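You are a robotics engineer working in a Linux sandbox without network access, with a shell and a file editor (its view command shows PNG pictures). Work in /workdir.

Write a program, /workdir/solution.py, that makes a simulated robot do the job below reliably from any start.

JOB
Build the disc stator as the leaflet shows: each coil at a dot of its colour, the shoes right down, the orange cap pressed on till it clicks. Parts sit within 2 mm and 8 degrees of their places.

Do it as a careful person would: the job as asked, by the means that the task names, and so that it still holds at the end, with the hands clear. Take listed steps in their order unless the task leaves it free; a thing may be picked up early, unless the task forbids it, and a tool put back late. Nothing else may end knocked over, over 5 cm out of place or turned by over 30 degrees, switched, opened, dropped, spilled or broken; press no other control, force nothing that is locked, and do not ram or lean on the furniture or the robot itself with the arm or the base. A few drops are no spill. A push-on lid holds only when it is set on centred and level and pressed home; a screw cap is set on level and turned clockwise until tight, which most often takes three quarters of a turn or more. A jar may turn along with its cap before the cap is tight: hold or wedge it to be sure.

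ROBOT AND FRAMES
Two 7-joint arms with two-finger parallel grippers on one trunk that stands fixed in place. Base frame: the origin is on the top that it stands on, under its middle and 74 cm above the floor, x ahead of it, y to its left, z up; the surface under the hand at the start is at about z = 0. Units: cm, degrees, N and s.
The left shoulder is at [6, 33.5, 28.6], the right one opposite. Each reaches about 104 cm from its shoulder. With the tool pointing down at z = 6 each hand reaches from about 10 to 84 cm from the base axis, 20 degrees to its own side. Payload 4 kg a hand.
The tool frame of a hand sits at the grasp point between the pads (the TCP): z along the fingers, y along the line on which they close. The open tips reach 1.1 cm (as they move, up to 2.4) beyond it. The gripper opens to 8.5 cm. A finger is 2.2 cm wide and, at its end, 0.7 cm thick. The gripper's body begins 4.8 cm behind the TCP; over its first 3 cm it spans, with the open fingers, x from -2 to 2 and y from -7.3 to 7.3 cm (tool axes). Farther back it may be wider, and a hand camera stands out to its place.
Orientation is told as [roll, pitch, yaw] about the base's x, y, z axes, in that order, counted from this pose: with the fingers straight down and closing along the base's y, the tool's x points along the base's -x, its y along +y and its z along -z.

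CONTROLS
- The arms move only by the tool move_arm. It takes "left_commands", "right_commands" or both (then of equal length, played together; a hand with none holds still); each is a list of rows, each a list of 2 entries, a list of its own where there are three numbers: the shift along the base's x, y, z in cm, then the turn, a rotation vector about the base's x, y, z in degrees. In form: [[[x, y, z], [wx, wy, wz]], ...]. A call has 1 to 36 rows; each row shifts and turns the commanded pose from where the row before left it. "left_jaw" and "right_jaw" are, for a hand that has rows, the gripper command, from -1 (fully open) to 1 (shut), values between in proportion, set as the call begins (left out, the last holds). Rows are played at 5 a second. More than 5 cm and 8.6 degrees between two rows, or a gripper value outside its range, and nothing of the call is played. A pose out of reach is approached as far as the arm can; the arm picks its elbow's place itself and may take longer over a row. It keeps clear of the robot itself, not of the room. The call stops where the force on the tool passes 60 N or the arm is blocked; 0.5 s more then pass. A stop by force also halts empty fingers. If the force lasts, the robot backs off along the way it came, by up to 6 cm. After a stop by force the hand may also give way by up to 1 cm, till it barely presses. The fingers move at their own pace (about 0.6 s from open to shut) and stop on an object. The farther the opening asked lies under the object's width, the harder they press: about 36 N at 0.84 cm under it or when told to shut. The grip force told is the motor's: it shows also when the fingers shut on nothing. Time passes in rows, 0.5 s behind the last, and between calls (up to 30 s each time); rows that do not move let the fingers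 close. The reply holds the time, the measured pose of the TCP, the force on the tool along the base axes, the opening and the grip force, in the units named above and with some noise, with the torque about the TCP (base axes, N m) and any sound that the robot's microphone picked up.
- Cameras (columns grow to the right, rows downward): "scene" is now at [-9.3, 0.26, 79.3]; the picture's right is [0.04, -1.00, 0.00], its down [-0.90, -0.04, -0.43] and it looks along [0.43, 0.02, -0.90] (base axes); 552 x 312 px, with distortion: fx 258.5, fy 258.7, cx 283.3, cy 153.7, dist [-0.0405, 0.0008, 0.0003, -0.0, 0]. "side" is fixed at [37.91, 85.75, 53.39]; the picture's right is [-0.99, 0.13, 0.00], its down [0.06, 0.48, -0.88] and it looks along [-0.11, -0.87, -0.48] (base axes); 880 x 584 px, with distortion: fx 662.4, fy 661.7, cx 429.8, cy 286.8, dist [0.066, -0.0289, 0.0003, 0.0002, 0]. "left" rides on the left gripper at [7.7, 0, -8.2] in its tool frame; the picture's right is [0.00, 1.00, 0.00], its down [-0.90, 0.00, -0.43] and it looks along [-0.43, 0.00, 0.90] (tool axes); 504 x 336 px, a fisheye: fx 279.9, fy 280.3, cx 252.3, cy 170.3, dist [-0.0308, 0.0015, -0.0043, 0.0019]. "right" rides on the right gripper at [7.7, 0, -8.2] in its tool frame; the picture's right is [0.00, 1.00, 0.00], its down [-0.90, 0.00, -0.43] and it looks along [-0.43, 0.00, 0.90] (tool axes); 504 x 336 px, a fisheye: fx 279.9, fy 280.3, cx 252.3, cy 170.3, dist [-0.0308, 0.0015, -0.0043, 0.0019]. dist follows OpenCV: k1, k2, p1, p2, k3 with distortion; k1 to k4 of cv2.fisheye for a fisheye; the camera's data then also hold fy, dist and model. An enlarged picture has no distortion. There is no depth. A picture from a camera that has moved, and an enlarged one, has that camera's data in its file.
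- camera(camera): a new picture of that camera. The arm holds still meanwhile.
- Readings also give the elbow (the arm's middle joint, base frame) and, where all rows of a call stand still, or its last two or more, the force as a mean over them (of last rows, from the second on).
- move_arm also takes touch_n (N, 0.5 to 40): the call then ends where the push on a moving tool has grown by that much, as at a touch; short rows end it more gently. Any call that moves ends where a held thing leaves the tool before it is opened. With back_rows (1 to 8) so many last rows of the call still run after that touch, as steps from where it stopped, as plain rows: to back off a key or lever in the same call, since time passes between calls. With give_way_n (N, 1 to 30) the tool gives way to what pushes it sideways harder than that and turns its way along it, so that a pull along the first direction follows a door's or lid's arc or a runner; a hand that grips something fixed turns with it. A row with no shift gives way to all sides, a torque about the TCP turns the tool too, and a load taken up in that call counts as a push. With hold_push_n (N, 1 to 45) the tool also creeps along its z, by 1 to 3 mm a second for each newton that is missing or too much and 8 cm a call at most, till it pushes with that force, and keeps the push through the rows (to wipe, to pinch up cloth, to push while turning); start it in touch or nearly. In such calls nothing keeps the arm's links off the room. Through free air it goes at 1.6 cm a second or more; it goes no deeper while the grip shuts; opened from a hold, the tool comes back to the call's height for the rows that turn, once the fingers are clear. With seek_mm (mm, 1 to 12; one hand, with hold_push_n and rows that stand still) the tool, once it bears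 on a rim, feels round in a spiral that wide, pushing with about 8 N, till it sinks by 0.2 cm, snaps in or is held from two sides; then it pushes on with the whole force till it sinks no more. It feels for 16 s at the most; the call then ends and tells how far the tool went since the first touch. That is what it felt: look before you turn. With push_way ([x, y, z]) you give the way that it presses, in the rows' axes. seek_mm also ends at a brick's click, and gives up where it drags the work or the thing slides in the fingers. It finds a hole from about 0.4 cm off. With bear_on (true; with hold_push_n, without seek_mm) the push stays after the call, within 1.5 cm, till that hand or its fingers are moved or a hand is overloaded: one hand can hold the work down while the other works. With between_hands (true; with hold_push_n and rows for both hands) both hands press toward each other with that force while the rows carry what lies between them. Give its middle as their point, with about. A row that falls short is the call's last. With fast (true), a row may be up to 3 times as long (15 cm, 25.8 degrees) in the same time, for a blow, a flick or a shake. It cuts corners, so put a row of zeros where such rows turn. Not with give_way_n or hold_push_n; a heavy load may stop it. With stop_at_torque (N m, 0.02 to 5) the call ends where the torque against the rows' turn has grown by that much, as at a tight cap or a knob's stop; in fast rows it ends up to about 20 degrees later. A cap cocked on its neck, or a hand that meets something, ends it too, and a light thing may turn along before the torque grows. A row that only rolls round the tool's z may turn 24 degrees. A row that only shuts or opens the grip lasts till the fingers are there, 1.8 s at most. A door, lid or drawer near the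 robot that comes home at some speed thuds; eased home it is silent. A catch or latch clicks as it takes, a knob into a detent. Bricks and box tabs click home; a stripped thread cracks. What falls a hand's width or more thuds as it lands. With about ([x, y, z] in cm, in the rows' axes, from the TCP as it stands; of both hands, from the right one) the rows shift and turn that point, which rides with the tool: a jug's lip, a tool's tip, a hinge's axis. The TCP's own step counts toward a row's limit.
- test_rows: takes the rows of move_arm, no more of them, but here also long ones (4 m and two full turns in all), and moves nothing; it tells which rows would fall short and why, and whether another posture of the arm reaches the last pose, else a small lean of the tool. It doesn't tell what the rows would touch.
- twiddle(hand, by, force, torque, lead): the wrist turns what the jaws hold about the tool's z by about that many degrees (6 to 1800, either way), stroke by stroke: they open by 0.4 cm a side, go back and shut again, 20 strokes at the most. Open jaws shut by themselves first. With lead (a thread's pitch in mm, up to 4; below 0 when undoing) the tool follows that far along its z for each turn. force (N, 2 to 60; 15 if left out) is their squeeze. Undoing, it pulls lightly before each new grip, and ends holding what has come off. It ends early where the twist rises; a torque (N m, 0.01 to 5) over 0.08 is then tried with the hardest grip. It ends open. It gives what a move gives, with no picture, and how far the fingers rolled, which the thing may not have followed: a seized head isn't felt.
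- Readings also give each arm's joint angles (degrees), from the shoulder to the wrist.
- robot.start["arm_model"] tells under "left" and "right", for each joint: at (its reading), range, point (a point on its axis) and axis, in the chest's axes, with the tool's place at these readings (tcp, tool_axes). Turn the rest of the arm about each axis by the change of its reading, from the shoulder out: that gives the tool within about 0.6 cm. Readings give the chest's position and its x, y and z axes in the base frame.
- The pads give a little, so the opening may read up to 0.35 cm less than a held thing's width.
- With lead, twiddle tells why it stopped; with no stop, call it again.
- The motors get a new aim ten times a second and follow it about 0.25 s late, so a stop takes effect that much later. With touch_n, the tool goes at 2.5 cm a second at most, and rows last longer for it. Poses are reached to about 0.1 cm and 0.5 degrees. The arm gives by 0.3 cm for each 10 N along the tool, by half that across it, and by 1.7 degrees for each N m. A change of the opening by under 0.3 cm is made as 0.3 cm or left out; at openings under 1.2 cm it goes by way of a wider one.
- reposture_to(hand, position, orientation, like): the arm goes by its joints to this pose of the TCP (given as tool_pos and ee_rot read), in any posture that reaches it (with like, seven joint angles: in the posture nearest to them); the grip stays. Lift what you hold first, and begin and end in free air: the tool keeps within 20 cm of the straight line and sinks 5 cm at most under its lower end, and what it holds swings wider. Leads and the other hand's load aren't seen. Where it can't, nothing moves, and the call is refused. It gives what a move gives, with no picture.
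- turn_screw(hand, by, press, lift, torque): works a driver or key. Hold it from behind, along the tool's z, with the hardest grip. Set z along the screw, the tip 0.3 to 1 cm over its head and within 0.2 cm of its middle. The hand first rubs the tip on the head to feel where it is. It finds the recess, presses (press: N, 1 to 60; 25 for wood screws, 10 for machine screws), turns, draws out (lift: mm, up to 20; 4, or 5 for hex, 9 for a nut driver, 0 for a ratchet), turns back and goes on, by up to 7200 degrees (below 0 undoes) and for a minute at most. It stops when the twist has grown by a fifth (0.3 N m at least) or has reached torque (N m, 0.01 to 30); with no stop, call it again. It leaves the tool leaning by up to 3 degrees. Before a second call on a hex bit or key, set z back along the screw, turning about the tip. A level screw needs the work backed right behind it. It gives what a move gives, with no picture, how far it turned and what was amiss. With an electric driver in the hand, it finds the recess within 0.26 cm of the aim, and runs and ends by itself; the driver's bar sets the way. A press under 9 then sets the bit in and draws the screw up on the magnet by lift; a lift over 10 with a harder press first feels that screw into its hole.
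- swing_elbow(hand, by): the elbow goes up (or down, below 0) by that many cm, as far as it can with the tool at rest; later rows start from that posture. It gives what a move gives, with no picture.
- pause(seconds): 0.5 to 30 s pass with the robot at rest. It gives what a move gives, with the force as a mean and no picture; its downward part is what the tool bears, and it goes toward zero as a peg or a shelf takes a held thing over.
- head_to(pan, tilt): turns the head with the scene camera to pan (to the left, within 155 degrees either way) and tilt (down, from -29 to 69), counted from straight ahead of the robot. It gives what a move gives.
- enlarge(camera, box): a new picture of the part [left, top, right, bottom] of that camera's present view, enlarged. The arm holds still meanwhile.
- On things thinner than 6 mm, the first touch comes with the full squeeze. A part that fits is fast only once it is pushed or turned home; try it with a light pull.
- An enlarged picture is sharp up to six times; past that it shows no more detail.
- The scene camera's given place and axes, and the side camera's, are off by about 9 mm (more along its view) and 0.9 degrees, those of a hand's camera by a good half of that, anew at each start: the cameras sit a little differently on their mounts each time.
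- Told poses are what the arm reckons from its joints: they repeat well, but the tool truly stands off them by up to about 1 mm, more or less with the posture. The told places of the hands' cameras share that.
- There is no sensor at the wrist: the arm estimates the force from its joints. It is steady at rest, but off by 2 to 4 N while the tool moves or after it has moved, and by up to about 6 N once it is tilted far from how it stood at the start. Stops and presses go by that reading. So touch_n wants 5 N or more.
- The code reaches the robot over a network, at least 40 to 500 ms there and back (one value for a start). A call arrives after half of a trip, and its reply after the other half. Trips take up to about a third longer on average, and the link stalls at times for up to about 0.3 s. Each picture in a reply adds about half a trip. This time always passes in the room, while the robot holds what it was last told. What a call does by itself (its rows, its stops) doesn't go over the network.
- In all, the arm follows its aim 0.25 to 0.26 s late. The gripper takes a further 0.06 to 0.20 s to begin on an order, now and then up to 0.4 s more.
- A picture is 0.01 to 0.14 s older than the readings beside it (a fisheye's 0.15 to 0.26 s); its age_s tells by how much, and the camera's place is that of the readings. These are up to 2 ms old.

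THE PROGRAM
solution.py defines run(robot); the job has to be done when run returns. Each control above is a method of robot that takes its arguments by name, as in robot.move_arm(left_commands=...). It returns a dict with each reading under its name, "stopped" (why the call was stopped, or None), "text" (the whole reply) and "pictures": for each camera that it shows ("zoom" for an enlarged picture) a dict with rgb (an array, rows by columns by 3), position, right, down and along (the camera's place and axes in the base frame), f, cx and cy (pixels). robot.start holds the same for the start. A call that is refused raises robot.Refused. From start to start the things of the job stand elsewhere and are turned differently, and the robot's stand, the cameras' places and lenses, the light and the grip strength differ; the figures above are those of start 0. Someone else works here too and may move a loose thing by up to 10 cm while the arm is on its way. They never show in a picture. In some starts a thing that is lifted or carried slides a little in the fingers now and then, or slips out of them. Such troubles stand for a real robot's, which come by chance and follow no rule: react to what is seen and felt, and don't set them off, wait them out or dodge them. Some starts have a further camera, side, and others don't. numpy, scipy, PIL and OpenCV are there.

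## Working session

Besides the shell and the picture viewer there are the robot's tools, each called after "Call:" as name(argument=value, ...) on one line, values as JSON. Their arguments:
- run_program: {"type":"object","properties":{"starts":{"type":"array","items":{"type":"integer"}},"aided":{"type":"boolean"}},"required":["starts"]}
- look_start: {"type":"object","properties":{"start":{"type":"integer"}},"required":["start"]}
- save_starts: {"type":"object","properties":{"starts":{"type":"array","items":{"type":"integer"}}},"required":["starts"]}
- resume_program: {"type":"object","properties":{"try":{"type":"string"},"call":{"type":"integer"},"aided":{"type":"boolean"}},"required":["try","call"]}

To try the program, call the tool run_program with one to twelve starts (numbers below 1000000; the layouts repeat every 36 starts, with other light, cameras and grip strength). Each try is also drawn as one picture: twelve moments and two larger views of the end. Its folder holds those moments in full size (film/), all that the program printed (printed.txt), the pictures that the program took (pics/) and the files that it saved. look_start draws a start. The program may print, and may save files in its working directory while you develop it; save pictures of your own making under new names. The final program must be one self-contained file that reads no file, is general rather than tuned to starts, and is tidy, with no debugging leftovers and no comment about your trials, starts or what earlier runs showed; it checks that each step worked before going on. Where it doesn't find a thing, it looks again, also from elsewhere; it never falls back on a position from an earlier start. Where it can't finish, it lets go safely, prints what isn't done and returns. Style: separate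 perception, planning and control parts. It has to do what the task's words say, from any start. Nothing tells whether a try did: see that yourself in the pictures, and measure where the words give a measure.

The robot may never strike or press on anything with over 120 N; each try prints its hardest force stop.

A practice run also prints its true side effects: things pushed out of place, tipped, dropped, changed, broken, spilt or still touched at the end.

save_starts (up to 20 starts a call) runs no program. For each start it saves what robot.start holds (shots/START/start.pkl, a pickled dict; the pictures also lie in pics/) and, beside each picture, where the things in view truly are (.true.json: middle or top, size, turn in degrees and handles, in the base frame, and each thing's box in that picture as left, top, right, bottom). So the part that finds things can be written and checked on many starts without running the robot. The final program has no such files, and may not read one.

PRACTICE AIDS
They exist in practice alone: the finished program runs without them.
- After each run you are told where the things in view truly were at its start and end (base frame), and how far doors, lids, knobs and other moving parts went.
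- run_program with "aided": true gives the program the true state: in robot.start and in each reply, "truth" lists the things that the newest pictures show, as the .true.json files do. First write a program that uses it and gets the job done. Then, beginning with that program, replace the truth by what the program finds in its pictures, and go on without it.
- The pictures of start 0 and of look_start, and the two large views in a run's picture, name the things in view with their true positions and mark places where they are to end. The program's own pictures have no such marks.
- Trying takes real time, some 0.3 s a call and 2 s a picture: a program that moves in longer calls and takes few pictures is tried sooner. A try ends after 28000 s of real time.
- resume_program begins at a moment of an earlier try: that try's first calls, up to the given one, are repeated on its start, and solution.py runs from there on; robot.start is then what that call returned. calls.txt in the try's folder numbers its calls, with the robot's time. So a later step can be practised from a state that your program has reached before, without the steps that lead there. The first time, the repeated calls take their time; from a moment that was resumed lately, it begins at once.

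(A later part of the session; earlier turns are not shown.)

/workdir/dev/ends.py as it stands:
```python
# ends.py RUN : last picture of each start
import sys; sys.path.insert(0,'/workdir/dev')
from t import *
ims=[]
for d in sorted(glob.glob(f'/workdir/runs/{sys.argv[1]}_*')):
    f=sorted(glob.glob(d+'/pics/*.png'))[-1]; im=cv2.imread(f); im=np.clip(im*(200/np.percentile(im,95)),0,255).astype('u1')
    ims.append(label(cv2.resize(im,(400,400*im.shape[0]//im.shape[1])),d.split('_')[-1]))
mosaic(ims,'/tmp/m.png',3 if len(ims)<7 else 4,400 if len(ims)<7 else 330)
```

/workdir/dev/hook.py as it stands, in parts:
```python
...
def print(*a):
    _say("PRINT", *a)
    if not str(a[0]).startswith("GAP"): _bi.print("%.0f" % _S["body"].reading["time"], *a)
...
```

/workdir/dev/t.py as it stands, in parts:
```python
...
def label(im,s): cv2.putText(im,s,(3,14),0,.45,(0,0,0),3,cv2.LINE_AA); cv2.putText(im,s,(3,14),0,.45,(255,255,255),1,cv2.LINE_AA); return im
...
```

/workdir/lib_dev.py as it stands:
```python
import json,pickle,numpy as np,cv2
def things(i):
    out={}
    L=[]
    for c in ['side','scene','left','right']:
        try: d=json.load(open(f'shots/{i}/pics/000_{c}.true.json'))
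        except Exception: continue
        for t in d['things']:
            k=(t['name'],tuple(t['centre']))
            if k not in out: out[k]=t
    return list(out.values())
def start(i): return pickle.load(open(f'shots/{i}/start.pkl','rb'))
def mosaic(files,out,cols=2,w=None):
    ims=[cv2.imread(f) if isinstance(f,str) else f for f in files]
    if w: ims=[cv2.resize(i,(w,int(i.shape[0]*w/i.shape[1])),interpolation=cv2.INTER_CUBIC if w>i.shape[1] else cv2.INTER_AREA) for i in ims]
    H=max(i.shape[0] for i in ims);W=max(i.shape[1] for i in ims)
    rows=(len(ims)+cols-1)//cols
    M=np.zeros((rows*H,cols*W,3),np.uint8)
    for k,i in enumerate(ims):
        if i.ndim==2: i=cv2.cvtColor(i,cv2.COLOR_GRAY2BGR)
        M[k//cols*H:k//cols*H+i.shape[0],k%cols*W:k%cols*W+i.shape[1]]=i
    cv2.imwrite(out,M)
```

View /tmp/m.png

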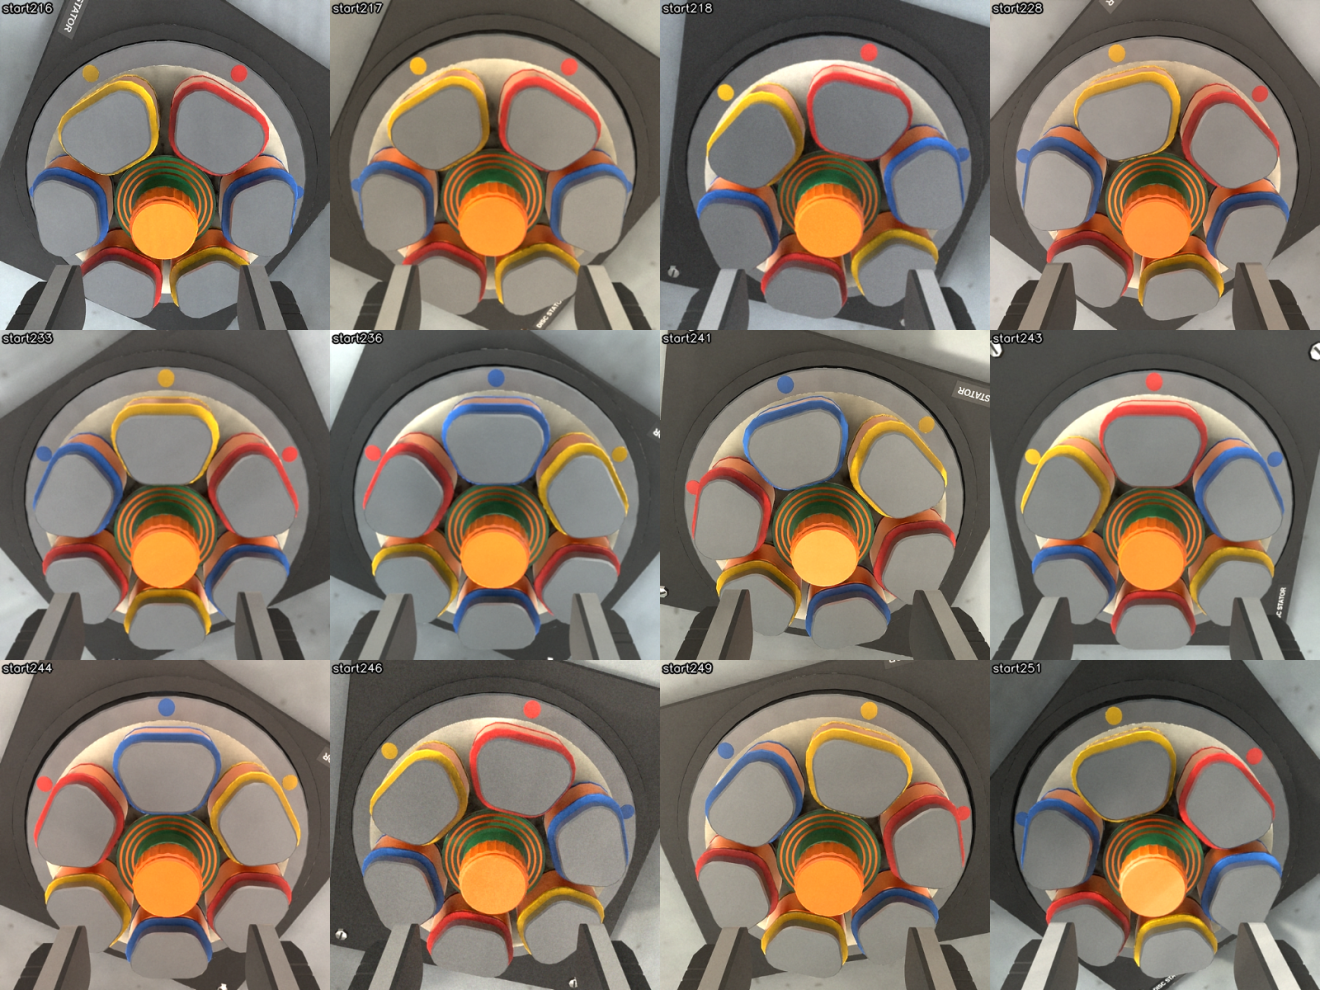

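View /workdir/runs/022_start236/film.png

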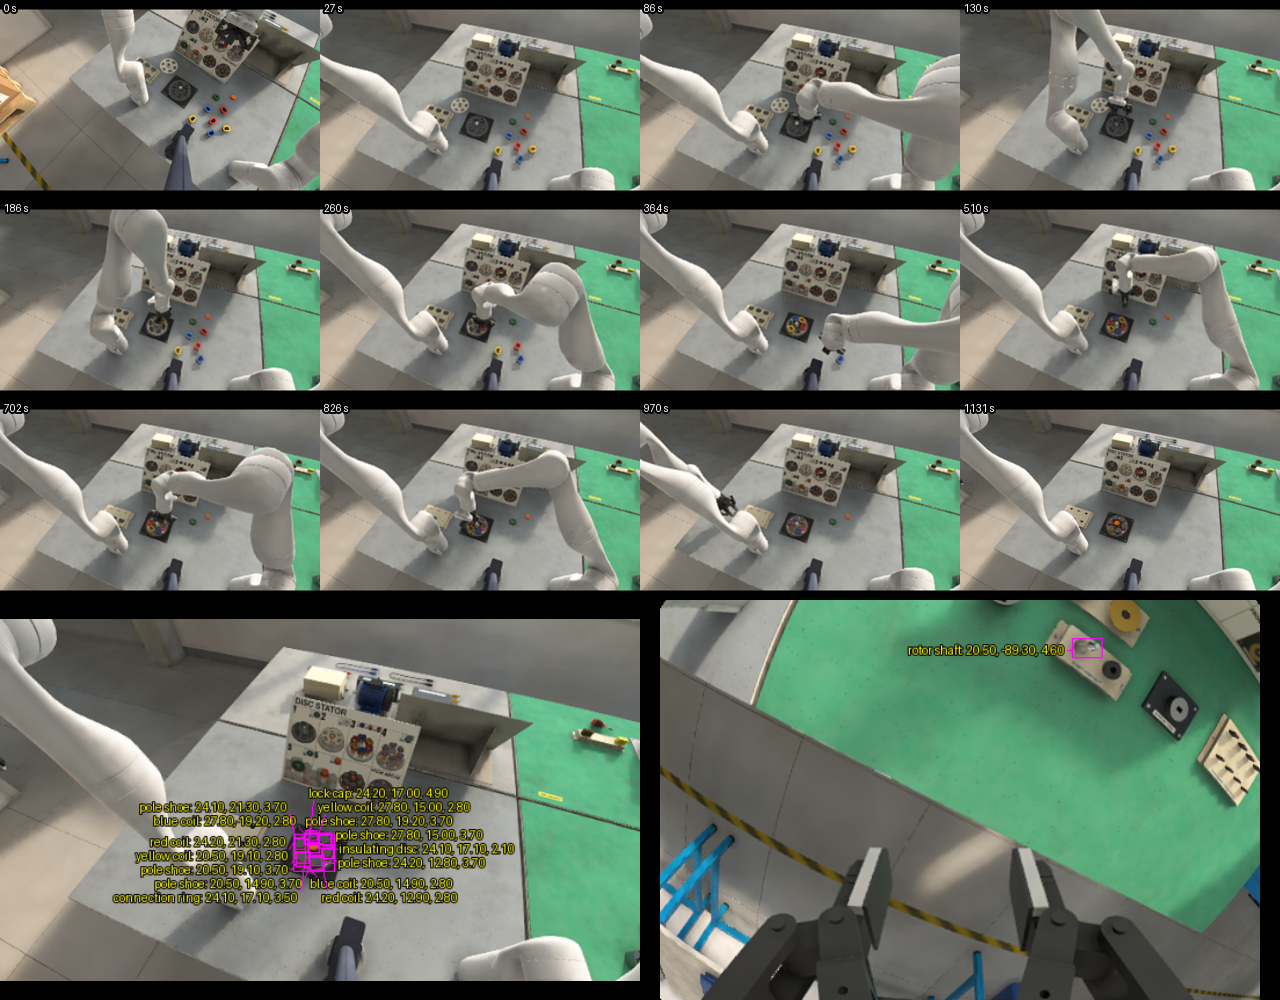

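Call:
run_program(starts=[363,365,367,369,375,379,382,386,389,391,392,394])

```text
start 363: the program ran to its end; ended at 1031 s after 437 calls; force stops 0; side effects: none; picture: runs/023_start363/film.png
truly, at the start (base frame, cm): insulating disc middle [36.5, 5.0, 0.7], turned 17.0 degrees; red coil middle [59.0, -19.4, 1.1], turned 64.0 degrees; pole shoe middle [20.0, -4.4, 1.3], turned 90.0 degrees; yellow coil middle [74.2, -26.2, 1.1], turned 80.0 degrees; pole shoe middle [25.5, -4.4, 1.3], turned 90.0 degrees; blue coil middle [77.4, -19.4, 1.1], turned 177.0 degrees; pole shoe middle [31.0, -4.4, 1.3], turned 90.0 degrees; red coil middle [81.9, -6.0, 1.1], turned -169.0 degrees; pole shoe middle [28.0, -28.1, 0.9], turned -89.0 degrees; yellow coil middle [85.5, -13.0, 1.1], turned -81.0 degrees; pole shoe middle [25.5, -10.4, 1.3], turned 90.0 degrees; blue coil middle [66.4, -2.8, 1.1], turned 88.0 degrees; pole shoe middle [31.0, -10.4, 1.3], turned 90.0 degrees; connection ring middle [60.1, 8.1, 0.7], turned -23.0 degrees; lock cap middle [69.3, 8.9, 0.8], turned 80.0 degrees; leaflet middle [56.0, 25.5, 13.3], turned -2.0 degrees
truly, at the end (base frame, cm): insulating disc middle [52.9, -5.8, 2.1], turned 0.0 degrees; red coil middle [57.2, -5.8, 2.8], turned 0.0 degrees; pole shoe middle [55.1, -2.2, 3.7], turned 59.0 degrees; yellow coil middle [55.1, -2.2, 2.8], turned 60.0 degrees; pole shoe middle [57.1, -5.8, 3.7], turned 0.0 degrees; blue coil middle [55.0, -9.5, 2.8], turned -60.0 degrees; pole shoe middle [50.8, -2.1, 3.7], turned 120.0 degrees; red coil middle [48.7, -5.8, 2.8], turned 179.0 degrees; pole shoe middle [50.8, -9.5, 3.7], turned -120.0 degrees; yellow coil middle [50.8, -9.5, 2.8], turned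 -120.0 degrees; pole shoe middle [55.0, -9.5, 3.7], turned -61.0 degrees; blue coil middle [50.8, -2.2, 2.8], turned 118.0 degrees; pole shoe middle [48.7, -5.8, 3.7], turned 180.0 degrees; connection ring middle [52.9, -5.8, 3.5], turned -22.0 degrees; lock cap middle [52.9, -5.8, 4.9], turned 80.0 degrees
Trying again: the red coil slipped out of the fingers.
Trying again: the pole shoe slipped out of the fingers.
Trying again: the pole shoe slipped out of the fingers.
Trying again: the pole shoe slipped out of the fingers.
Trying again: the pole shoe slipped out of the fingers.
The stator is built.

start 365: the program ran to its end; ended at 907 s after 363 calls; force stops 0; side effects: none; picture: runs/023_start365/film.png
truly, at the start (base frame, cm): insulating disc middle [41.6, 38.3, 0.7], turned -75.0 degrees; red coil middle [14.7, 17.8, 1.1], turned 37.0 degrees; pole shoe middle [30.6, 55.0, 1.3], turned 0.0 degrees; yellow coil middle [24.7, 1.7, 1.1], turned 110.0 degrees; pole shoe middle [30.6, 49.5, 1.3], turned 0.0 degrees; blue coil middle [18.4, -8.0, 1.1], turned 140.0 degrees; pole shoe middle [30.6, 44.0, 1.3], turned 0.0 degrees; red coil middle [26.7, -6.7, 1.1], turned -94.0 degrees; pole shoe middle [25.4, 59.1, 1.3], turned 75.0 degrees; yellow coil middle [20.7, -16.5, 1.1], turned -151.0 degrees; pole shoe middle [24.6, 49.5, 1.3], turned 0.0 degrees; blue coil middle [44.1, 10.1, 1.1], turned -5.0 degrees; pole shoe middle [24.6, 44.0, 1.3], turned 0.0 degrees; connection ring middle [27.8, -13.9, 0.7], turned -171.0 degrees; lock cap middle [48.9, -3.1, 0.8], turned 155.0 degrees; leaflet middle [61.7, 32.1, 13.3], turned -89.0 degrees
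truly, at the end (base frame, cm): insulating disc middle [29.2, 22.1, 2.1], turned -91.0 degrees; red coil middle [29.3, 26.4, 2.8], turned 90.0 degrees; pole shoe middle [32.8, 20.0, 3.7], turned -32.0 degrees; yellow coil middle [25.6, 24.3, 2.8], turned 150.0 degrees; pole shoe middle [32.9, 24.2, 3.7], turned 29.0 degrees; blue coil middle [25.5, 20.1, 2.8], turned -151.0 degrees; pole shoe middle [25.6, 24.3, 3.7], turned 148.0 degrees; red coil middle [29.1, 17.9, 2.8], turned -91.0 degrees; pole shoe middle [25.5, 20.1, 3.7], turned -150.0 degrees; yellow coil middle [32.8, 20.0, 2.8], turned -30.0 degrees; pole shoe middle [29.3, 26.4, 3.7], turned 89.0 degrees; blue coil middle [32.9, 24.2, 2.8], turned 29.0 degrees; pole shoe middle [29.1, 17.9, 3.7], turned -91.0 degrees; connection ring middle [29.2, 22.1, 3.5], turned -142.0 degrees; lock cap middle [29.2, 22.1, 4.9], turned -175.0 degrees; rotor shaft middle [25.5, -84.3, 4.6], turned -90.0 degrees
The stator is built.

start 367: the program ran to its end; ended at 945 s after 380 calls; force stops 0; side effects: none; picture: runs/023_start367/film.png
truly, at the start (base frame, cm): insulating disc middle [40.0, 38.5, 0.7], turned -73.0 degrees; red coil middle [13.0, 18.9, 1.1], turned -120.0 degrees; pole shoe middle [30.6, 55.0, 1.3], turned 0.0 degrees; yellow coil middle [14.8, 1.7, 1.1], turned -176.0 degrees; pole shoe middle [30.6, 49.5, 1.3], turned 0.0 degrees; blue coil middle [21.4, -1.9, 1.1], turned 1.0 degrees; pole shoe middle [30.6, 44.0, 1.3], turned 0.0 degrees; red coil middle [31.7, -2.7, 1.1], turned -130.0 degrees; pole shoe middle [13.9, 40.3, 0.9], turned -149.0 degrees; yellow coil middle [27.1, -14.9, 1.1], turned -148.0 degrees; pole shoe middle [24.6, 49.5, 1.3],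 turned 0.0 degrees; blue coil middle [28.0, 4.2, 1.1], turned -52.0 degrees; pole shoe middle [24.6, 44.0, 1.3], turned 0.0 degrees; connection ring middle [42.5, 9.5, 0.7], turned -177.0 degrees; lock cap middle [39.3, -4.3, 0.8], turned 134.0 degrees; toothed stator yoke middle [29.2, 22.0, 3.0], turned -90.0 degrees
truly, at the end (base frame, cm): insulating disc middle [29.3, 22.0, 2.1], turned -90.0 degrees; red coil middle [29.3, 17.8, 2.8], turned -89.0 degrees; pole shoe middle [32.9, 19.9, 3.7], turned -31.0 degrees; yellow coil middle [25.6, 24.1, 2.8], turned 151.0 degrees; pole shoe middle [32.9, 24.1, 3.7], turned 29.0 degrees; blue coil middle [32.9, 24.1, 2.8], turned 30.0 degrees; pole shoe middle [29.2, 17.8, 3.7], turned -90.0 degrees; red coil middle [29.2, 26.2, 2.8], turned 89.0 degrees; pole shoe middle [29.2, 26.2, 3.7], turned 90.0 degrees; yellow coil middle [32.9, 19.9, 2.8], turned -30.0 degrees; pole shoe middle [25.6, 19.9, 3.7], turned -151.0 degrees; blue coil middle [25.6, 19.9, 2.8], turned -149.0 degrees; pole shoe middle [25.6, 24.1, 3.7], turned 150.0 degrees; connection ring middle [29.2, 22.0, 3.5], turned -144.0 degrees; lock cap middle [29.2, 22.0, 4.9], turned 164.0 degrees; rotor shaft middle [25.5, -84.3, 4.6], turned -90.0 degrees
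The stator is built.

start 369: the program ran to its end; ended at 819 s after 342 calls; force stops 0; side effects: none; picture: runs/023_start369/film.png
truly, at the start (base frame, cm): insulating disc middle [40.0, 28.5, 0.7], turned -73.0 degrees; red coil middle [21.9, -5.0, 1.1], turned -166.0 degrees; pole shoe middle [30.6, 45.0, 1.3], turned 0.0 degrees; yellow coil middle [22.5, -14.4, 1.1], turned -88.0 degrees; pole shoe middle [30.6, 39.5, 1.3], turned 0.0 degrees; blue coil middle [4.7, -10.4, 1.1], turned -171.0 degrees; pole shoe middle [30.6, 34.0, 1.3], turned 0.0 degrees; red coil middle [33.6, -12.8, 1.1], turned -7.0 degrees; pole shoe middle [20.2, 46.5, 0.9], turned 97.0 degrees; yellow coil middle [41.4, -31.6, 1.1], turned 97.0 degrees; pole shoe middle [24.6, 39.5, 1.3], turned 0.0 degrees; blue coil middle [40.5, -4.4, 1.1], turned 129.0 degrees; pole shoe middle [24.6, 34.0, 1.3], turned 0.0 degrees; connection ring middle [15.2, 12.4, 0.7], turned -151.0 degrees; lock cap middle [32.3, -6.0, 0.8], turned 114.0 degrees; toothed stator yoke middle [29.2, 12.0, 3.0], turned -90.0 degrees
truly, at the end (base frame, cm): insulating disc middle [29.2, 11.9, 2.1], turned -90.0 degrees; red coil middle [29.3, 7.7, 2.8], turned -90.0 degrees; pole shoe middle [25.6, 14.0, 3.7], turned 150.0 degrees; yellow coil middle [32.9, 9.8, 2.8], turned -29.0 degrees; pole shoe middle [29.3, 7.7, 3.7], turned -90.0 degrees; blue coil middle [25.6, 9.8, 2.8], turned -150.0 degrees; pole shoe middle [32.9, 14.1, 3.7], turned 30.0 degrees; red coil middle [29.2, 16.1, 2.8], turned 90.0 degrees; pole shoe middle [25.6, 9.8, 3.7], turned -150.0 degrees; yellow coil middle [25.6, 14.0, 2.8], turned 151.0 degrees; pole shoe middle [32.9, 9.9, 3.7], turned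 -29.0 degrees; blue coil middle [32.9, 14.0, 2.8], turned 31.0 degrees; pole shoe middle [29.2, 16.1, 3.7], turned 91.0 degrees; connection ring middle [29.3, 11.9, 3.5], turned 178.0 degrees; lock cap middle [29.2, 11.9, 4.9], turned 143.0 degrees
The stator is built.

start 375: the program ran to its end; ended at 750 s after 356 calls; force stops 0; side effects: none; picture: runs/023_start375/film.png
truly, at the start (base frame, cm): insulating disc middle [35.1, 6.3, 0.7], turned 21.0 degrees; red coil middle [66.3, -6.2, 1.1], turned 172.0 degrees; pole shoe middle [14.9, 4.7, 0.9], turned 40.0 degrees; yellow coil middle [73.4, -11.7, 1.1], turned -27.0 degrees; pole shoe middle [25.5, -4.4, 1.3], turned 90.0 degrees; blue coil middle [84.0, -14.2, 1.1], turned -94.0 degrees; pole shoe middle [31.0, -4.4, 1.3], turned 90.0 degrees; red coil middle [72.0, 10.4, 1.1], turned 37.0 degrees; pole shoe middle [20.5, -15.0, 0.9], turned -10.0 degrees; yellow coil middle [86.8, -0.8, 1.1], turned -88.0 degrees; pole shoe middle [25.5, -10.4, 1.3], turned 90.0 degrees; blue coil middle [70.5, 0.5, 1.1], turned -169.0 degrees; pole shoe middle [31.0, -10.4, 1.3], turned 90.0 degrees; connection ring middle [70.7, -30.9, 0.7], turned -117.0 degrees; lock cap middle [85.0, 12.4, 0.8], turned 161.0 degrees; leaflet middle [54.0, 26.6, 13.3], turned 0.0 degrees
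truly, at the end (base frame, cm): insulating disc middle [53.1, -5.8, 2.1], turned 0.0 degrees; red coil middle [48.9, -5.8, 2.8], turned -180.0 degrees; pole shoe middle [57.3, -5.8, 3.7], turned -1.0 degrees; yellow coil middle [55.2, -2.2, 2.8], turned 61.0 degrees; pole shoe middle [48.9, -5.8, 3.7], turned 180.0 degrees; blue coil middle [55.2, -9.5, 2.8], turned -61.0 degrees; pole shoe middle [51.0, -2.2, 3.7], turned 119.0 degrees; red coil middle [57.3, -5.8, 2.8], turned 0.0 degrees; pole shoe middle [55.2, -9.5, 3.7], turned -60.0 degrees; yellow coil middle [51.0, -9.5, 2.8], turned -119.0 degrees; pole shoe middle [51.0, -9.5, 3.7], turned -119.0 degrees; blue coil middle [51.0, -2.2, 2.8], turned 119.0 degrees; pole shoe middle [55.2, -2.2, 3.7], turned 60.0 degrees; connection ring middle [53.1, -5.9, 3.5], turned -115.0 degrees; lock cap middle [53.1, -5.8, 4.9], turned -174.0 degrees
Trying again: the fingers did not shut on the lock cap.
The stator is built.

start 379: the program ran to its end; ended at 941 s after 378 calls; force stops 0; side effects: none; picture: runs/023_start379/film.png
truly, at the start (base frame, cm): insulating disc middle [40.8, 32.8, 0.7], turned -81.0 degrees; red coil middle [9.0, 7.4, 1.1], turned -150.0 degrees; pole shoe middle [30.6, 50.0, 1.3], turned 0.0 degrees; yellow coil middle [16.3, 1.5, 1.1], turned 23.0 degrees; pole shoe middle [30.6, 44.5, 1.3], turned 0.0 degrees; blue coil middle [21.8, -15.1, 1.1], turned 60.0 degrees; pole shoe middle [30.6, 39.0, 1.3], turned 0.0 degrees; red coil middle [36.3, -6.6, 1.1], turned 53.0 degrees; pole shoe middle [3.5, 44.8, 0.9], turned 76.0 degrees; yellow coil middle [47.0, -12.8, 1.1], turned 31.0 degrees; pole shoe middle [24.6, 44.5, 1.3], turned 0.0 degrees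; blue coil middle [26.1, 2.0, 1.1], turned -84.0 degrees; pole shoe middle [24.6, 39.0, 1.3], turned 0.0 degrees; connection ring middle [39.7, 3.8, 0.7], turned 165.0 degrees; lock cap middle [37.9, -13.6, 0.8], turned -107.0 degrees; toothed stator yoke middle [29.2, 17.0, 3.0], turned -90.0 degrees
truly, at the end (base frame, cm): insulating disc middle [29.1, 17.1, 2.1], turned -90.0 degrees; red coil middle [29.1, 21.4, 2.8], turned 90.0 degrees; pole shoe middle [32.7, 15.0, 3.7], turned -31.0 degrees; yellow coil middle [25.4, 19.3, 2.8], turned 150.0 degrees; pole shoe middle [32.7, 19.2, 3.7], turned 30.0 degrees; blue coil middle [32.7, 19.2, 2.8], turned 29.0 degrees; pole shoe middle [29.1, 12.9, 3.7], turned -90.0 degrees; red coil middle [29.1, 12.9, 2.8], turned -90.0 degrees; pole shoe middle [25.4, 19.2, 3.7], turned 151.0 degrees; yellow coil middle [32.7, 15.0, 2.8], turned -29.0 degrees; pole shoe middle [25.4, 15.1, 3.7], turned -150.0 degrees; blue coil middle [25.4, 15.1, 2.8], turned -150.0 degrees; pole shoe middle [29.1, 21.3, 3.7], turned 90.0 degrees; connection ring middle [29.1, 17.1, 3.5], turned -164.0 degrees; lock cap middle [29.1, 17.1, 4.9], turned -77.0 degrees
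Trying again: the pole shoe slipped out of the fingers.
The stator is built.

start 382: the program ran to its end; ended at 806 s after 386 calls; force stops 0; side effects: none; picture: runs/023_start382/film.png
truly, at the start (base frame, cm): insulating disc middle [63.7, -6.4, 0.7], turned -164.0 degrees; red coil middle [34.1, 29.8, 1.1], turned -153.0 degrees; pole shoe middle [80.0, 4.4, 1.3], turned -90.0 degrees; yellow coil middle [29.1, 23.0, 1.1], turned 22.0 degrees; pole shoe middle [74.5, 4.4, 1.3], turned -90.0 degrees; blue coil middle [16.1, 11.7, 1.1], turned 139.0 degrees; pole shoe middle [69.0, 4.4, 1.3], turned -90.0 degrees; red coil middle [16.9, -0.5, 1.1], turned 66.0 degrees; pole shoe middle [80.0, 10.4, 1.3], turned -90.0 degrees; yellow coil middle [8.8, -7.8, 1.1], turned 66.0 degrees; pole shoe middle [74.5, 10.4, 1.3], turned -90.0 degrees; blue coil middle [32.1, 2.9, 1.1], turned -34.0 degrees; pole shoe middle [69.0, 10.4, 1.3], turned -90.0 degrees; connection ring middle [22.5, -21.1, 0.7], turned 125.0 degrees; lock cap middle [22.7, -12.0, 0.8], turned -122.0 degrees; leaflet middle [49.4, -26.5, 13.3], turned 178.0 degrees
truly, at the end (base frame, cm): insulating disc middle [46.9, 5.8, 2.1], turned -118.0 degrees; red coil middle [42.7, 5.7, 2.8], turned -178.0 degrees; pole shoe middle [44.9, 2.2, 3.7], turned -119.0 degrees; yellow coil middle [48.9, 9.5, 2.8], turned 61.0 degrees; pole shoe middle [42.7, 5.7, 3.7], turned -178.0 degrees; blue coil middle [44.7, 9.4, 2.8], turned 121.0 degrees; pole shoe middle [49.1, 2.2, 3.7], turned -58.0 degrees; red coil middle [51.1, 5.9, 2.8], turned 1.0 degrees; pole shoe middle [49.0, 9.5, 3.7], turned 61.0 degrees; yellow coil middle [44.9, 2.2, 2.8], turned -118.0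 degrees; pole shoe middle [44.7, 9.4, 3.7], turned 122.0 degrees; blue coil middle [49.1, 2.2, 2.8], turned -59.0 degrees; pole shoe middle [51.1, 5.9, 3.7], turned 1.0 degrees; connection ring middle [46.9, 5.8, 3.5], turned -173.0 degrees; lock cap middle [46.9, 5.8, 4.9], turned -64.0 degrees; wiring chart middle [14.0, -51.6, 13.3], turned 0.0 degrees
Trying again: the insulating disc does not lie as it seemed to.
Trying again: the insulating disc is not where it was.
The stator is built.

start 386: the program ran to its end; ended at 697 s after 337 calls; force stops 0; side effects: none; picture: runs/023_start386/film.png
truly, at the start (base frame, cm): insulating disc middle [33.6, 8.0, 0.7], turned 8.0 degrees; red coil middle [61.0, -24.0, 1.1], turned 15.0 degrees; pole shoe middle [15.8, 4.2, 0.9], turned 158.0 degrees; yellow coil middle [67.6, -7.8, 1.1], turned 121.0 degrees; pole shoe middle [25.5, -4.4, 1.3], turned 90.0 degrees; blue coil middle [93.9, -8.3, 1.1], turned -5.0 degrees; pole shoe middle [31.0, -4.4, 1.3], turned 90.0 degrees; red coil middle [79.2, 3.7, 1.1], turned 175.0 degrees; pole shoe middle [19.7, -24.5, 0.9], turned 71.0 degrees; yellow coil middle [77.8, -8.3, 1.1], turned -49.0 degrees; pole shoe middle [24.2, -15.9, 0.9], turned -73.0 degrees; blue coil middle [65.5, 10.6, 1.1], turned 104.0 degrees; pole shoe middle [31.0, -10.4, 1.3], turned 90.0 degrees; connection ring middle [71.1, -16.9, 0.7], turned 147.0 degrees; lock cap middle [72.6, 4.8, 0.8], turned 123.0 degrees; leaflet middle [57.5, 26.2, 13.3], turned 0.0 degrees
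truly, at the end (base frame, cm): insulating disc middle [53.0, -5.7, 2.1], turned -1.0 degrees; red coil middle [57.2, -5.7, 2.8], turned -1.0 degrees; pole shoe middle [48.8, -5.6, 3.7], turned 179.0 degrees; yellow coil middle [55.1, -2.1, 2.8], turned 59.0 degrees; pole shoe middle [55.1, -2.1, 3.7], turned 59.0 degrees; blue coil middle [55.0, -9.3, 2.8], turned -61.0 degrees; pole shoe middle [50.9, -2.0, 3.7], turned 118.0 degrees; red coil middle [48.8, -5.6, 2.8], turned 179.0 degrees; pole shoe middle [55.0, -9.4, 3.7], turned -61.0 degrees; yellow coil middle [50.9, -9.3, 2.8], turned -121.0 degrees; pole shoe middle [57.2, -5.7, 3.7], turned 0.0 degrees; blue coil middle [51.0, -2.0, 2.8], turned 119.0 degrees; pole shoe middle [50.8, -9.3, 3.7], turned -121.0 degrees; connection ring middle [53.0, -5.7, 3.5], turned 145.0 degrees; lock cap middle [53.0, -5.7, 4.9], turned 162.0 degrees
The stator is built.

start 389: the program ran to its end; ended at 804 s after 365 calls; force stops 0; side effects: none; picture: runs/023_start389/film.png
truly, at the start (base frame, cm): insulating disc middle [40.6, 28.7, 0.7], turned -77.0 degrees; red coil middle [12.4, 6.2, 1.1], turned 62.0 degrees; pole shoe middle [29.0, 50.5, 0.9], turned 54.0 degrees; yellow coil middle [23.5, -2.2, 1.1], turned 86.0 degrees; pole shoe middle [30.6, 39.5, 1.3], turned 0.0 degrees; blue coil middle [24.7, -9.8, 1.1], turned 89.0 degrees; pole shoe middle [30.6, 34.0, 1.3], turned 0.0 degrees; red coil middle [40.3, -4.9, 1.1], turned 23.0 degrees; pole shoe middle [14.6, 39.1, 0.9], turned 177.0 degrees; yellow coil middle [32.8, -23.2, 1.1], turned 96.0 degrees; pole shoe middle [24.6, 39.5, 1.3], turned 0.0 degrees; blue coil middle [32.4, -2.5, 1.1], turned 38.0 degrees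; pole shoe middle [24.6, 34.0, 1.3], turned 0.0 degrees; connection ring middle [42.6, -21.6, 0.7], turned 114.0 degrees; lock cap middle [57.1, -6.2, 0.8], turned -100.0 degrees; toothed stator yoke middle [29.2, 12.0, 3.0], turned -90.0 degrees
truly, at the end (base frame, cm): insulating disc middle [29.2, 12.0, 2.1], turned -90.0 degrees; red coil middle [29.2, 16.2, 2.8], turned 90.0 degrees; pole shoe middle [25.5, 9.9, 3.7], turned -150.0 degrees; yellow coil middle [25.5, 14.1, 2.8], turned 149.0 degrees; pole shoe middle [32.8, 9.9, 3.7], turned -29.0 degrees; blue coil middle [25.6, 9.9, 2.8], turned -150.0 degrees; pole shoe middle [32.8, 14.1, 3.7], turned 30.0 degrees; red coil middle [29.2, 7.8, 2.8], turned -90.0 degrees; pole shoe middle [25.5, 14.1, 3.7], turned 150.0 degrees; yellow coil middle [32.8, 9.9, 2.8], turned -29.0 degrees; pole shoe middle [29.2, 7.8, 3.7], turned -89.0 degrees; blue coil middle [32.8, 14.1, 2.8], turned 30.0 degrees; pole shoe middle [29.2, 16.2, 3.7], turned 90.0 degrees; connection ring middle [29.2, 12.0, 3.5], turned 142.0 degrees; lock cap middle [29.2, 12.0, 4.9], turned -51.0 degrees
The stator is built.

start 391: the program ran to its end; ended at 1196 s after 514 calls; force stops 0; side effects: none; picture: runs/023_start391/film.png
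truly, at the start (base frame, cm): insulating disc middle [31.6, 27.2, 0.7], turned -91.0 degrees; red coil middle [7.8, -8.3, 1.1], turned 78.0 degrees; pole shoe middle [20.6, 45.0, 1.3], turned 0.0 degrees; yellow coil middle [15.0, -1.3, 1.1], turned 170.0 degrees; pole shoe middle [20.6, 39.5, 1.3], turned 0.0 degrees; blue coil middle [7.9, -22.9, 1.1], turned -140.0 degrees; pole shoe middle [20.6, 34.0, 1.3], turned 0.0 degrees; red coil middle [20.8, -9.0, 1.1], turned -105.0 degrees; pole shoe middle [14.6, 45.0, 1.3], turned 0.0 degrees; yellow coil middle [16.8, -18.8, 1.1], turned -66.0 degrees; pole shoe middle [14.6, 39.5, 1.3], turned 0.0 degrees; blue coil middle [34.4, 8.2, 1.1], turned -56.0 degrees; pole shoe middle [14.6, 34.0, 1.3], turned 0.0 degrees; connection ring middle [31.3, -20.2, 0.7], turned -160.0 degrees; lock cap middle [30.8, -1.1, 0.8], turned -27.0 degrees; leaflet middle [51.3, 7.7, 13.3], turned -90.0 degrees
truly, at the end (base frame, cm): insulating disc middle [19.3, 12.0, 2.1], turned -90.0 degrees; red coil middle [19.3, 7.8, 2.8], turned -90.0 degrees; pole shoe middle [15.6, 9.9, 3.7], turned -150.0 degrees; yellow coil middle [15.7, 14.1, 2.8], turned 150.0 degrees; pole shoe middle [19.3, 7.8, 3.7], turned -90.0 degrees; blue coil middle [15.7, 9.9, 2.8], turned -150.0 degrees; pole shoe middle [22.9, 14.1, 3.7], turned 30.0 degrees; red coil middle [19.3, 16.2, 2.8], turned 90.0 degrees; pole shoe middle [22.9, 9.9, 3.7], turned -30.0 degrees; yellow coil middle [23.0, 9.9, 2.8], turned -29.0 degrees; pole shoe middle [15.7, 14.1, 3.7], turned 150.0 degrees; blue coil middle [23.0, 14.1, 2.8], turned 29.0 degrees; pole shoe middle [19.3, 16.2, 3.7], turned 89.0 degrees; connection ring middle [19.3, 12.0, 3.5], turned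 -111.0 degrees; lock cap middle [19.3, 12.0, 4.9], turned 3.0 degrees; rotor shaft middle [15.5, -94.3, 4.6], turned -90.0 degrees
Trying again: the red coil slipped out of the fingers.
Trying again: the blue coil slipped out of the fingers.
Trying again: the pole shoe slipped out of the fingers.
Trying again: the pole shoe does not go in.
Trying again: the pole shoe slipped out of the fingers.
The stator is built.

start 392: the program ran to its end; ended at 837 s after 399 calls; force stops 0; side effects: none; picture: runs/023_start392/film.png
truly, at the start (base frame, cm): insulating disc middle [43.2, 33.4, 0.7], turned -89.0 degrees; red coil middle [11.2, 7.1, 1.1], turned 60.0 degrees; pole shoe middle [30.6, 50.0, 1.3], turned 0.0 degrees; yellow coil middle [18.1, -0.4, 1.1], turned 143.0 degrees; pole shoe middle [30.6, 44.5, 1.3], turned 0.0 degrees; blue coil middle [10.0, -6.5, 1.1], turned -82.0 degrees; pole shoe middle [30.6, 39.0, 1.3], turned 0.0 degrees; red coil middle [40.6, 0.0, 1.1], turned 113.0 degrees; pole shoe middle [22.2, 56.4, 0.9], turned -124.0 degrees; yellow coil middle [38.3, -16.2, 1.1], turned -95.0 degrees; pole shoe middle [24.6, 44.5, 1.3], turned 0.0 degrees; blue coil middle [26.9, 1.3, 1.1], turned 103.0 degrees; pole shoe middle [24.6, 39.0, 1.3], turned 0.0 degrees; connection ring middle [25.1, -10.2, 0.7], turned -116.0 degrees; lock cap middle [41.0, -9.4, 0.8], turned 35.0 degrees; leaflet middle [61.1, 11.2, 13.3], turned -90.0 degrees
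truly, at the end (base frame, cm): insulating disc middle [29.1, 17.0, 2.1], turned -150.0 degrees; red coil middle [29.1, 21.2, 2.8], turned 89.0 degrees; pole shoe middle [32.8, 14.9, 3.7], turned -30.0 degrees; yellow coil middle [25.5, 19.2, 2.8], turned 151.0 degrees; pole shoe middle [29.1, 12.8, 3.7], turned -90.0 degrees; blue coil middle [32.8, 19.2, 2.8], turned 30.0 degrees; pole shoe middle [32.8, 19.1, 3.7], turned 29.0 degrees; red coil middle [29.1, 12.8, 2.8], turned -91.0 degrees; pole shoe middle [25.5, 19.1, 3.7], turned 150.0 degrees; yellow coil middle [32.8, 14.9, 2.8], turned -31.0 degrees; pole shoe middle [25.4, 14.9, 3.7], turned -150.0 degrees; blue coil middle [25.5, 15.0, 2.8], turned -150.0 degrees; pole shoe middle [29.1, 21.2, 3.7], turned 90.0 degrees; connection ring middle [29.1, 17.0, 3.5], turned -85.0 degrees; lock cap middle [29.1, 17.0, 4.9], turned 65.0 degrees
Trying again: the insulating disc does not lie as it seemed to.
Trying again: the insulating disc is not where it was.
The stator is built.

start 394: the program ran to its end; ended at 904 s after 434 calls; force stops 0; side effects: none; picture: runs/023_start394/film.png
truly, at the start (base frame, cm): insulating disc middle [40.0, 33.5, 0.7], turned -73.0 degrees; red coil middle [10.6, 10.1, 1.1], turned 47.0 degrees; pole shoe middle [41.9, 53.1, 0.9], turned 0.0 degrees; yellow coil middle [14.9, -2.3, 1.1], turned -6.0 degrees; pole shoe middle [30.6, 44.5, 1.3], turned 0.0 degrees; blue coil middle [6.1, -8.7, 1.1], turned -61.0 degrees; pole shoe middle [30.6, 39.0, 1.3], turned 0.0 degrees; red coil middle [23.3, -10.1, 1.1], turned -9.0 degrees; pole shoe middle [15.5, 52.1, 0.9], turned 140.0 degrees; yellow coil middle [21.8, -2.7, 1.1], turned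 -77.0 degrees; pole shoe middle [24.6, 44.5, 1.3], turned 0.0 degrees; blue coil middle [15.0, 18.6, 1.1], turned 5.0 degrees; pole shoe middle [24.6, 39.0, 1.3], turned 0.0 degrees; connection ring middle [43.2, 3.1, 0.7], turned -87.0 degrees; lock cap middle [48.3, -8.3, 0.8], turned -114.0 degrees; toothed stator yoke middle [29.2, 17.0, 3.0], turned -90.0 degrees
truly, at the end (base frame, cm): insulating disc middle [29.3, 16.9, 2.1], turned -90.0 degrees; red coil middle [29.2, 21.1, 2.8], turned 90.0 degrees; pole shoe middle [32.9, 14.7, 3.7], turned -31.0 degrees; yellow coil middle [25.6, 19.0, 2.8], turned 150.0 degrees; pole shoe middle [29.2, 12.7, 3.7], turned -90.0 degrees; blue coil middle [32.9, 18.9, 2.8], turned 30.0 degrees; pole shoe middle [32.9, 19.0, 3.7], turned 29.0 degrees; red coil middle [29.2, 12.7, 2.8], turned -91.0 degrees; pole shoe middle [25.6, 14.8, 3.7], turned -149.0 degrees; yellow coil middle [32.9, 14.7, 2.8], turned -30.0 degrees; pole shoe middle [25.6, 19.0, 3.7], turned 150.0 degrees; blue coil middle [25.6, 14.8, 2.8], turned -149.0 degrees; pole shoe middle [29.2, 21.1, 3.7], turned 90.0 degrees; connection ring middle [29.3, 16.9, 3.5], turned -56.0 degrees; lock cap middle [29.2, 16.9, 4.9], turned -85.0 degrees
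Trying again: the blue coil slipped out of the fingers.
Trying again: the blue coil could not be measured.
Trying again: the pole shoe is not where it was.
The stator is built.
```

```bash
cd /workdir; python dev/ends.py 023; head -c 600 runs/023_start375/calls.txt; echo; grep -n "_jaw" runs/023_start375/calls.txt | tail -12 | cut -c1-200; ls runs/023_start375/pics | tail -14
```

```text
1 1.3 s move_arm
2 2.7 s move_arm
3 7.9 s reposture_to
4 12.1 s reposture_to
5 13.3 s head_to
6 13.4 s camera
7 18.4 s head_to
8 18.5 s camera
9 19.0 s enlarge
10 24.5 s enlarge
11 29.3 s enlarge
12 34.4 s enlarge
13 39.7 s enlarge
14 44.2 s enlarge
15 54.4 s move_arm
16 54.5 s enlarge
17 59.1 s move_arm
18 59.2 s enlarge
19 62.8 s move_arm
20 62.9 s enlarge
21 67.1 s move_arm
22 68.9 s swing_elbow
23 69.1 s enlarge
24 76.5 s move_arm
25 78.6 s swing_elbow
26 85.2 s move_arm
27 85.4 s enlarge
28 90.2 s move_arm
29 90.3 s enlarge
30 94.6 s move_arm
31 94.7 s enlarge
32 99.6 s move_arm
33 99.7 s
371_zoom.json
371_zoom.png
376_zoom.json
376_zoom.png
382_zoom.json
382_zoom.png
384_zoom.json
384_zoom.png
389_zoom.json
389_zoom.png
391_zoom.json
391_zoom.png
401_zoom.json
401_zoom.png
```

View /tmp/m.png

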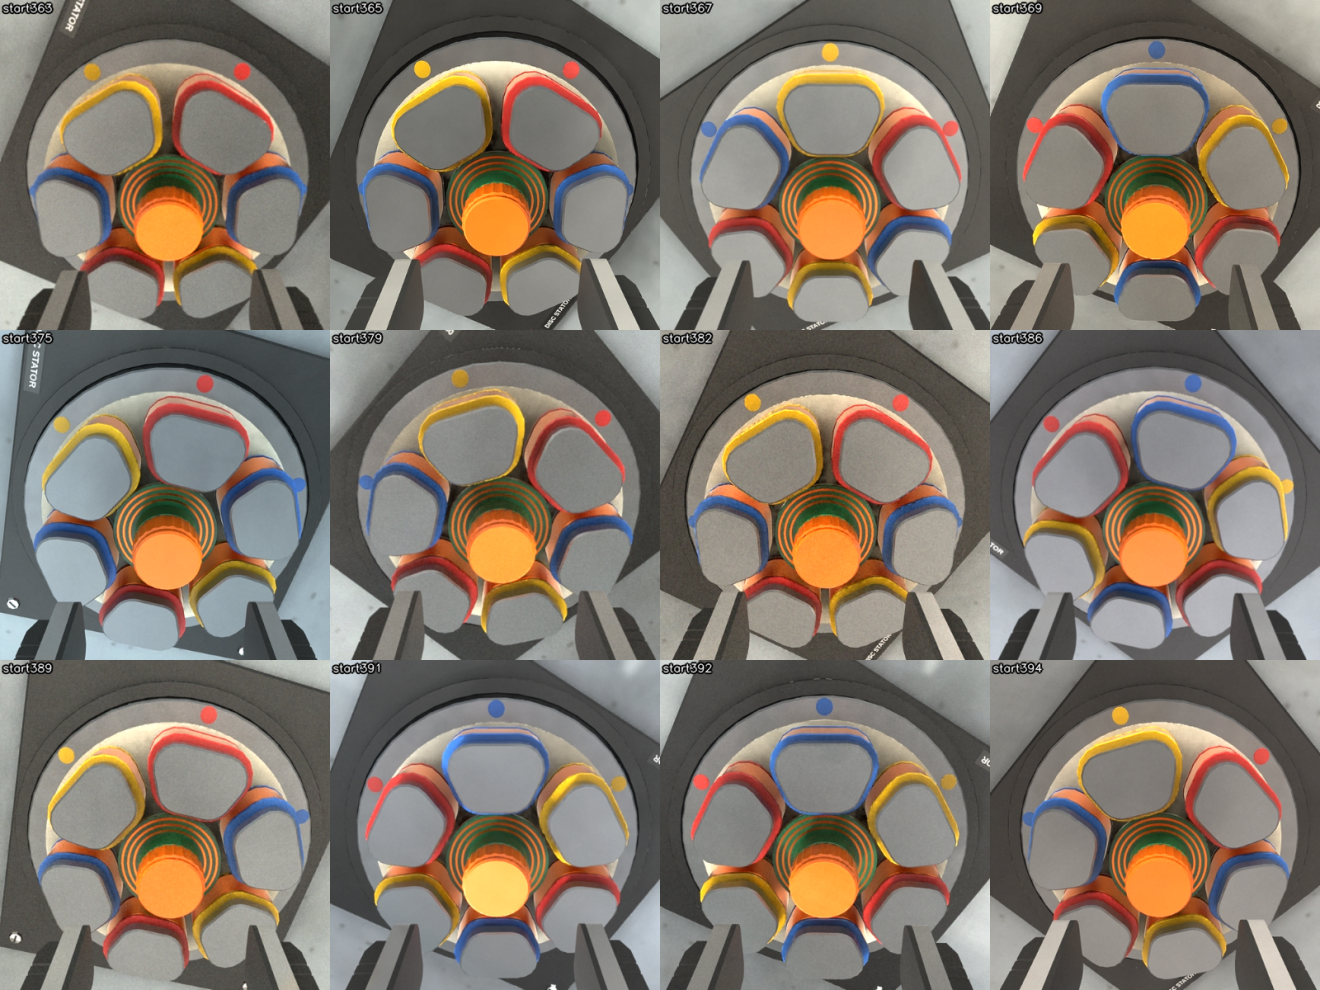

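```bash
cd /workdir; tail -42 runs/023_start375/calls.txt | tr '\n' ';'; python - <<'E'
import sys; sys.path.insert(0,'/workdir/dev')
from t import *
fs=sorted(glob.glob('/workdir/runs/023_start375/pics/*zoom.png'))[-9:]
mosaic([label(cv2.resize(cv2.imread(f),(330,330)),f.split('/')[-1]) for f in fs],'/tmp/m2.png',3,330)
E
```

```text
315 675.9 s move_arm;316 676.0 s enlarge;317 678.3 s move_arm;318 678.5 s enlarge;319 681.6 s move_arm;320 682.6 s move_arm;321 683.8 s move_arm;322 685.2 s move_arm;323 687.8 s move_arm;324 688.0 s enlarge;325 694.5 s move_arm;326 694.6 s enlarge;327 697.7 s move_arm;328 699.0 s move_arm;329 700.0 s move_arm;330 703.7 s move_arm;331 703.9 s enlarge;332 707.5 s move_arm;333 708.5 s move_arm;334 709.8 s move_arm;335 712.3 s move_arm;336 712.4 s enlarge;337 714.3 s move_arm;338 714.4 s enlarge;339 717.5 s move_arm;340 718.5 s move_arm;341 719.7 s move_arm;342 722.5 s move_arm;343 722.7 s enlarge;344 724.7 s move_arm;345 724.8 s enlarge;346 729.3 s move_arm;347 730.4 s move_arm;348 731.8 s move_arm;349 732.8 s move_arm;350 736.6 s move_arm;351 738.3 s move_arm;352 739.9 s move_arm;353 741.2 s move_arm;354 742.2 s move_arm;355 742.4 s enlarge;356 750.4 s move_arm;
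```

View /tmp/m2.png

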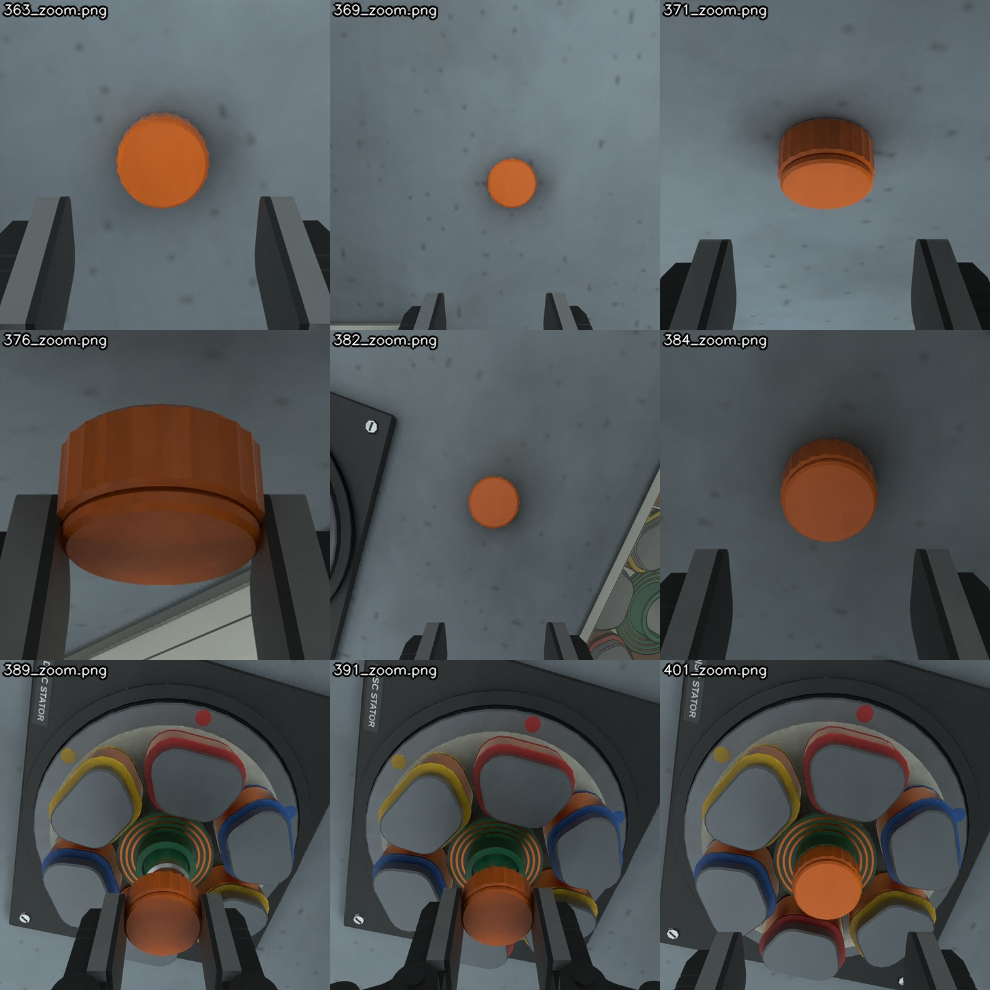

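```bash
cd /workdir; python - <<'E'
import sys,json; sys.path.insert(0,'/workdir/dev')
from t import *
for n in ('361','363','369','371'):
    f=f'/workdir/runs/023_start375/pics/{n}_zoom'
    try: j=json.load(open(f+'.json'))
    except Exception as e: print(n,'none'); continue
    im=cv2.imread(f+'.png').astype(int); m=(im[...,2]-im[...,0]>60)
    v,u=np.nonzero(m); d=np.array(j['along'])+np.array(j['right'])*(u.mean()-j['cx'])/j['f']+np.array(j['down'])*(v.mean()-j['cy'])/j['f']
    p=np.array(j['position']); print(n,(p+d*(0.9-p[2])/d[2]).round(2), p.round(1))
E
```

```text
361 [84.27 12.41  0.9 ] [87.8 11.8 17.3]
363 [84.29 12.41  0.9 ] [87.9 11.6 18. ]
369 [84.12 11.06  0.9 ] [85.3 12.2 19. ]
371 [86.34 11.78  0.9 ] [72.4  7.8 10.2]
```

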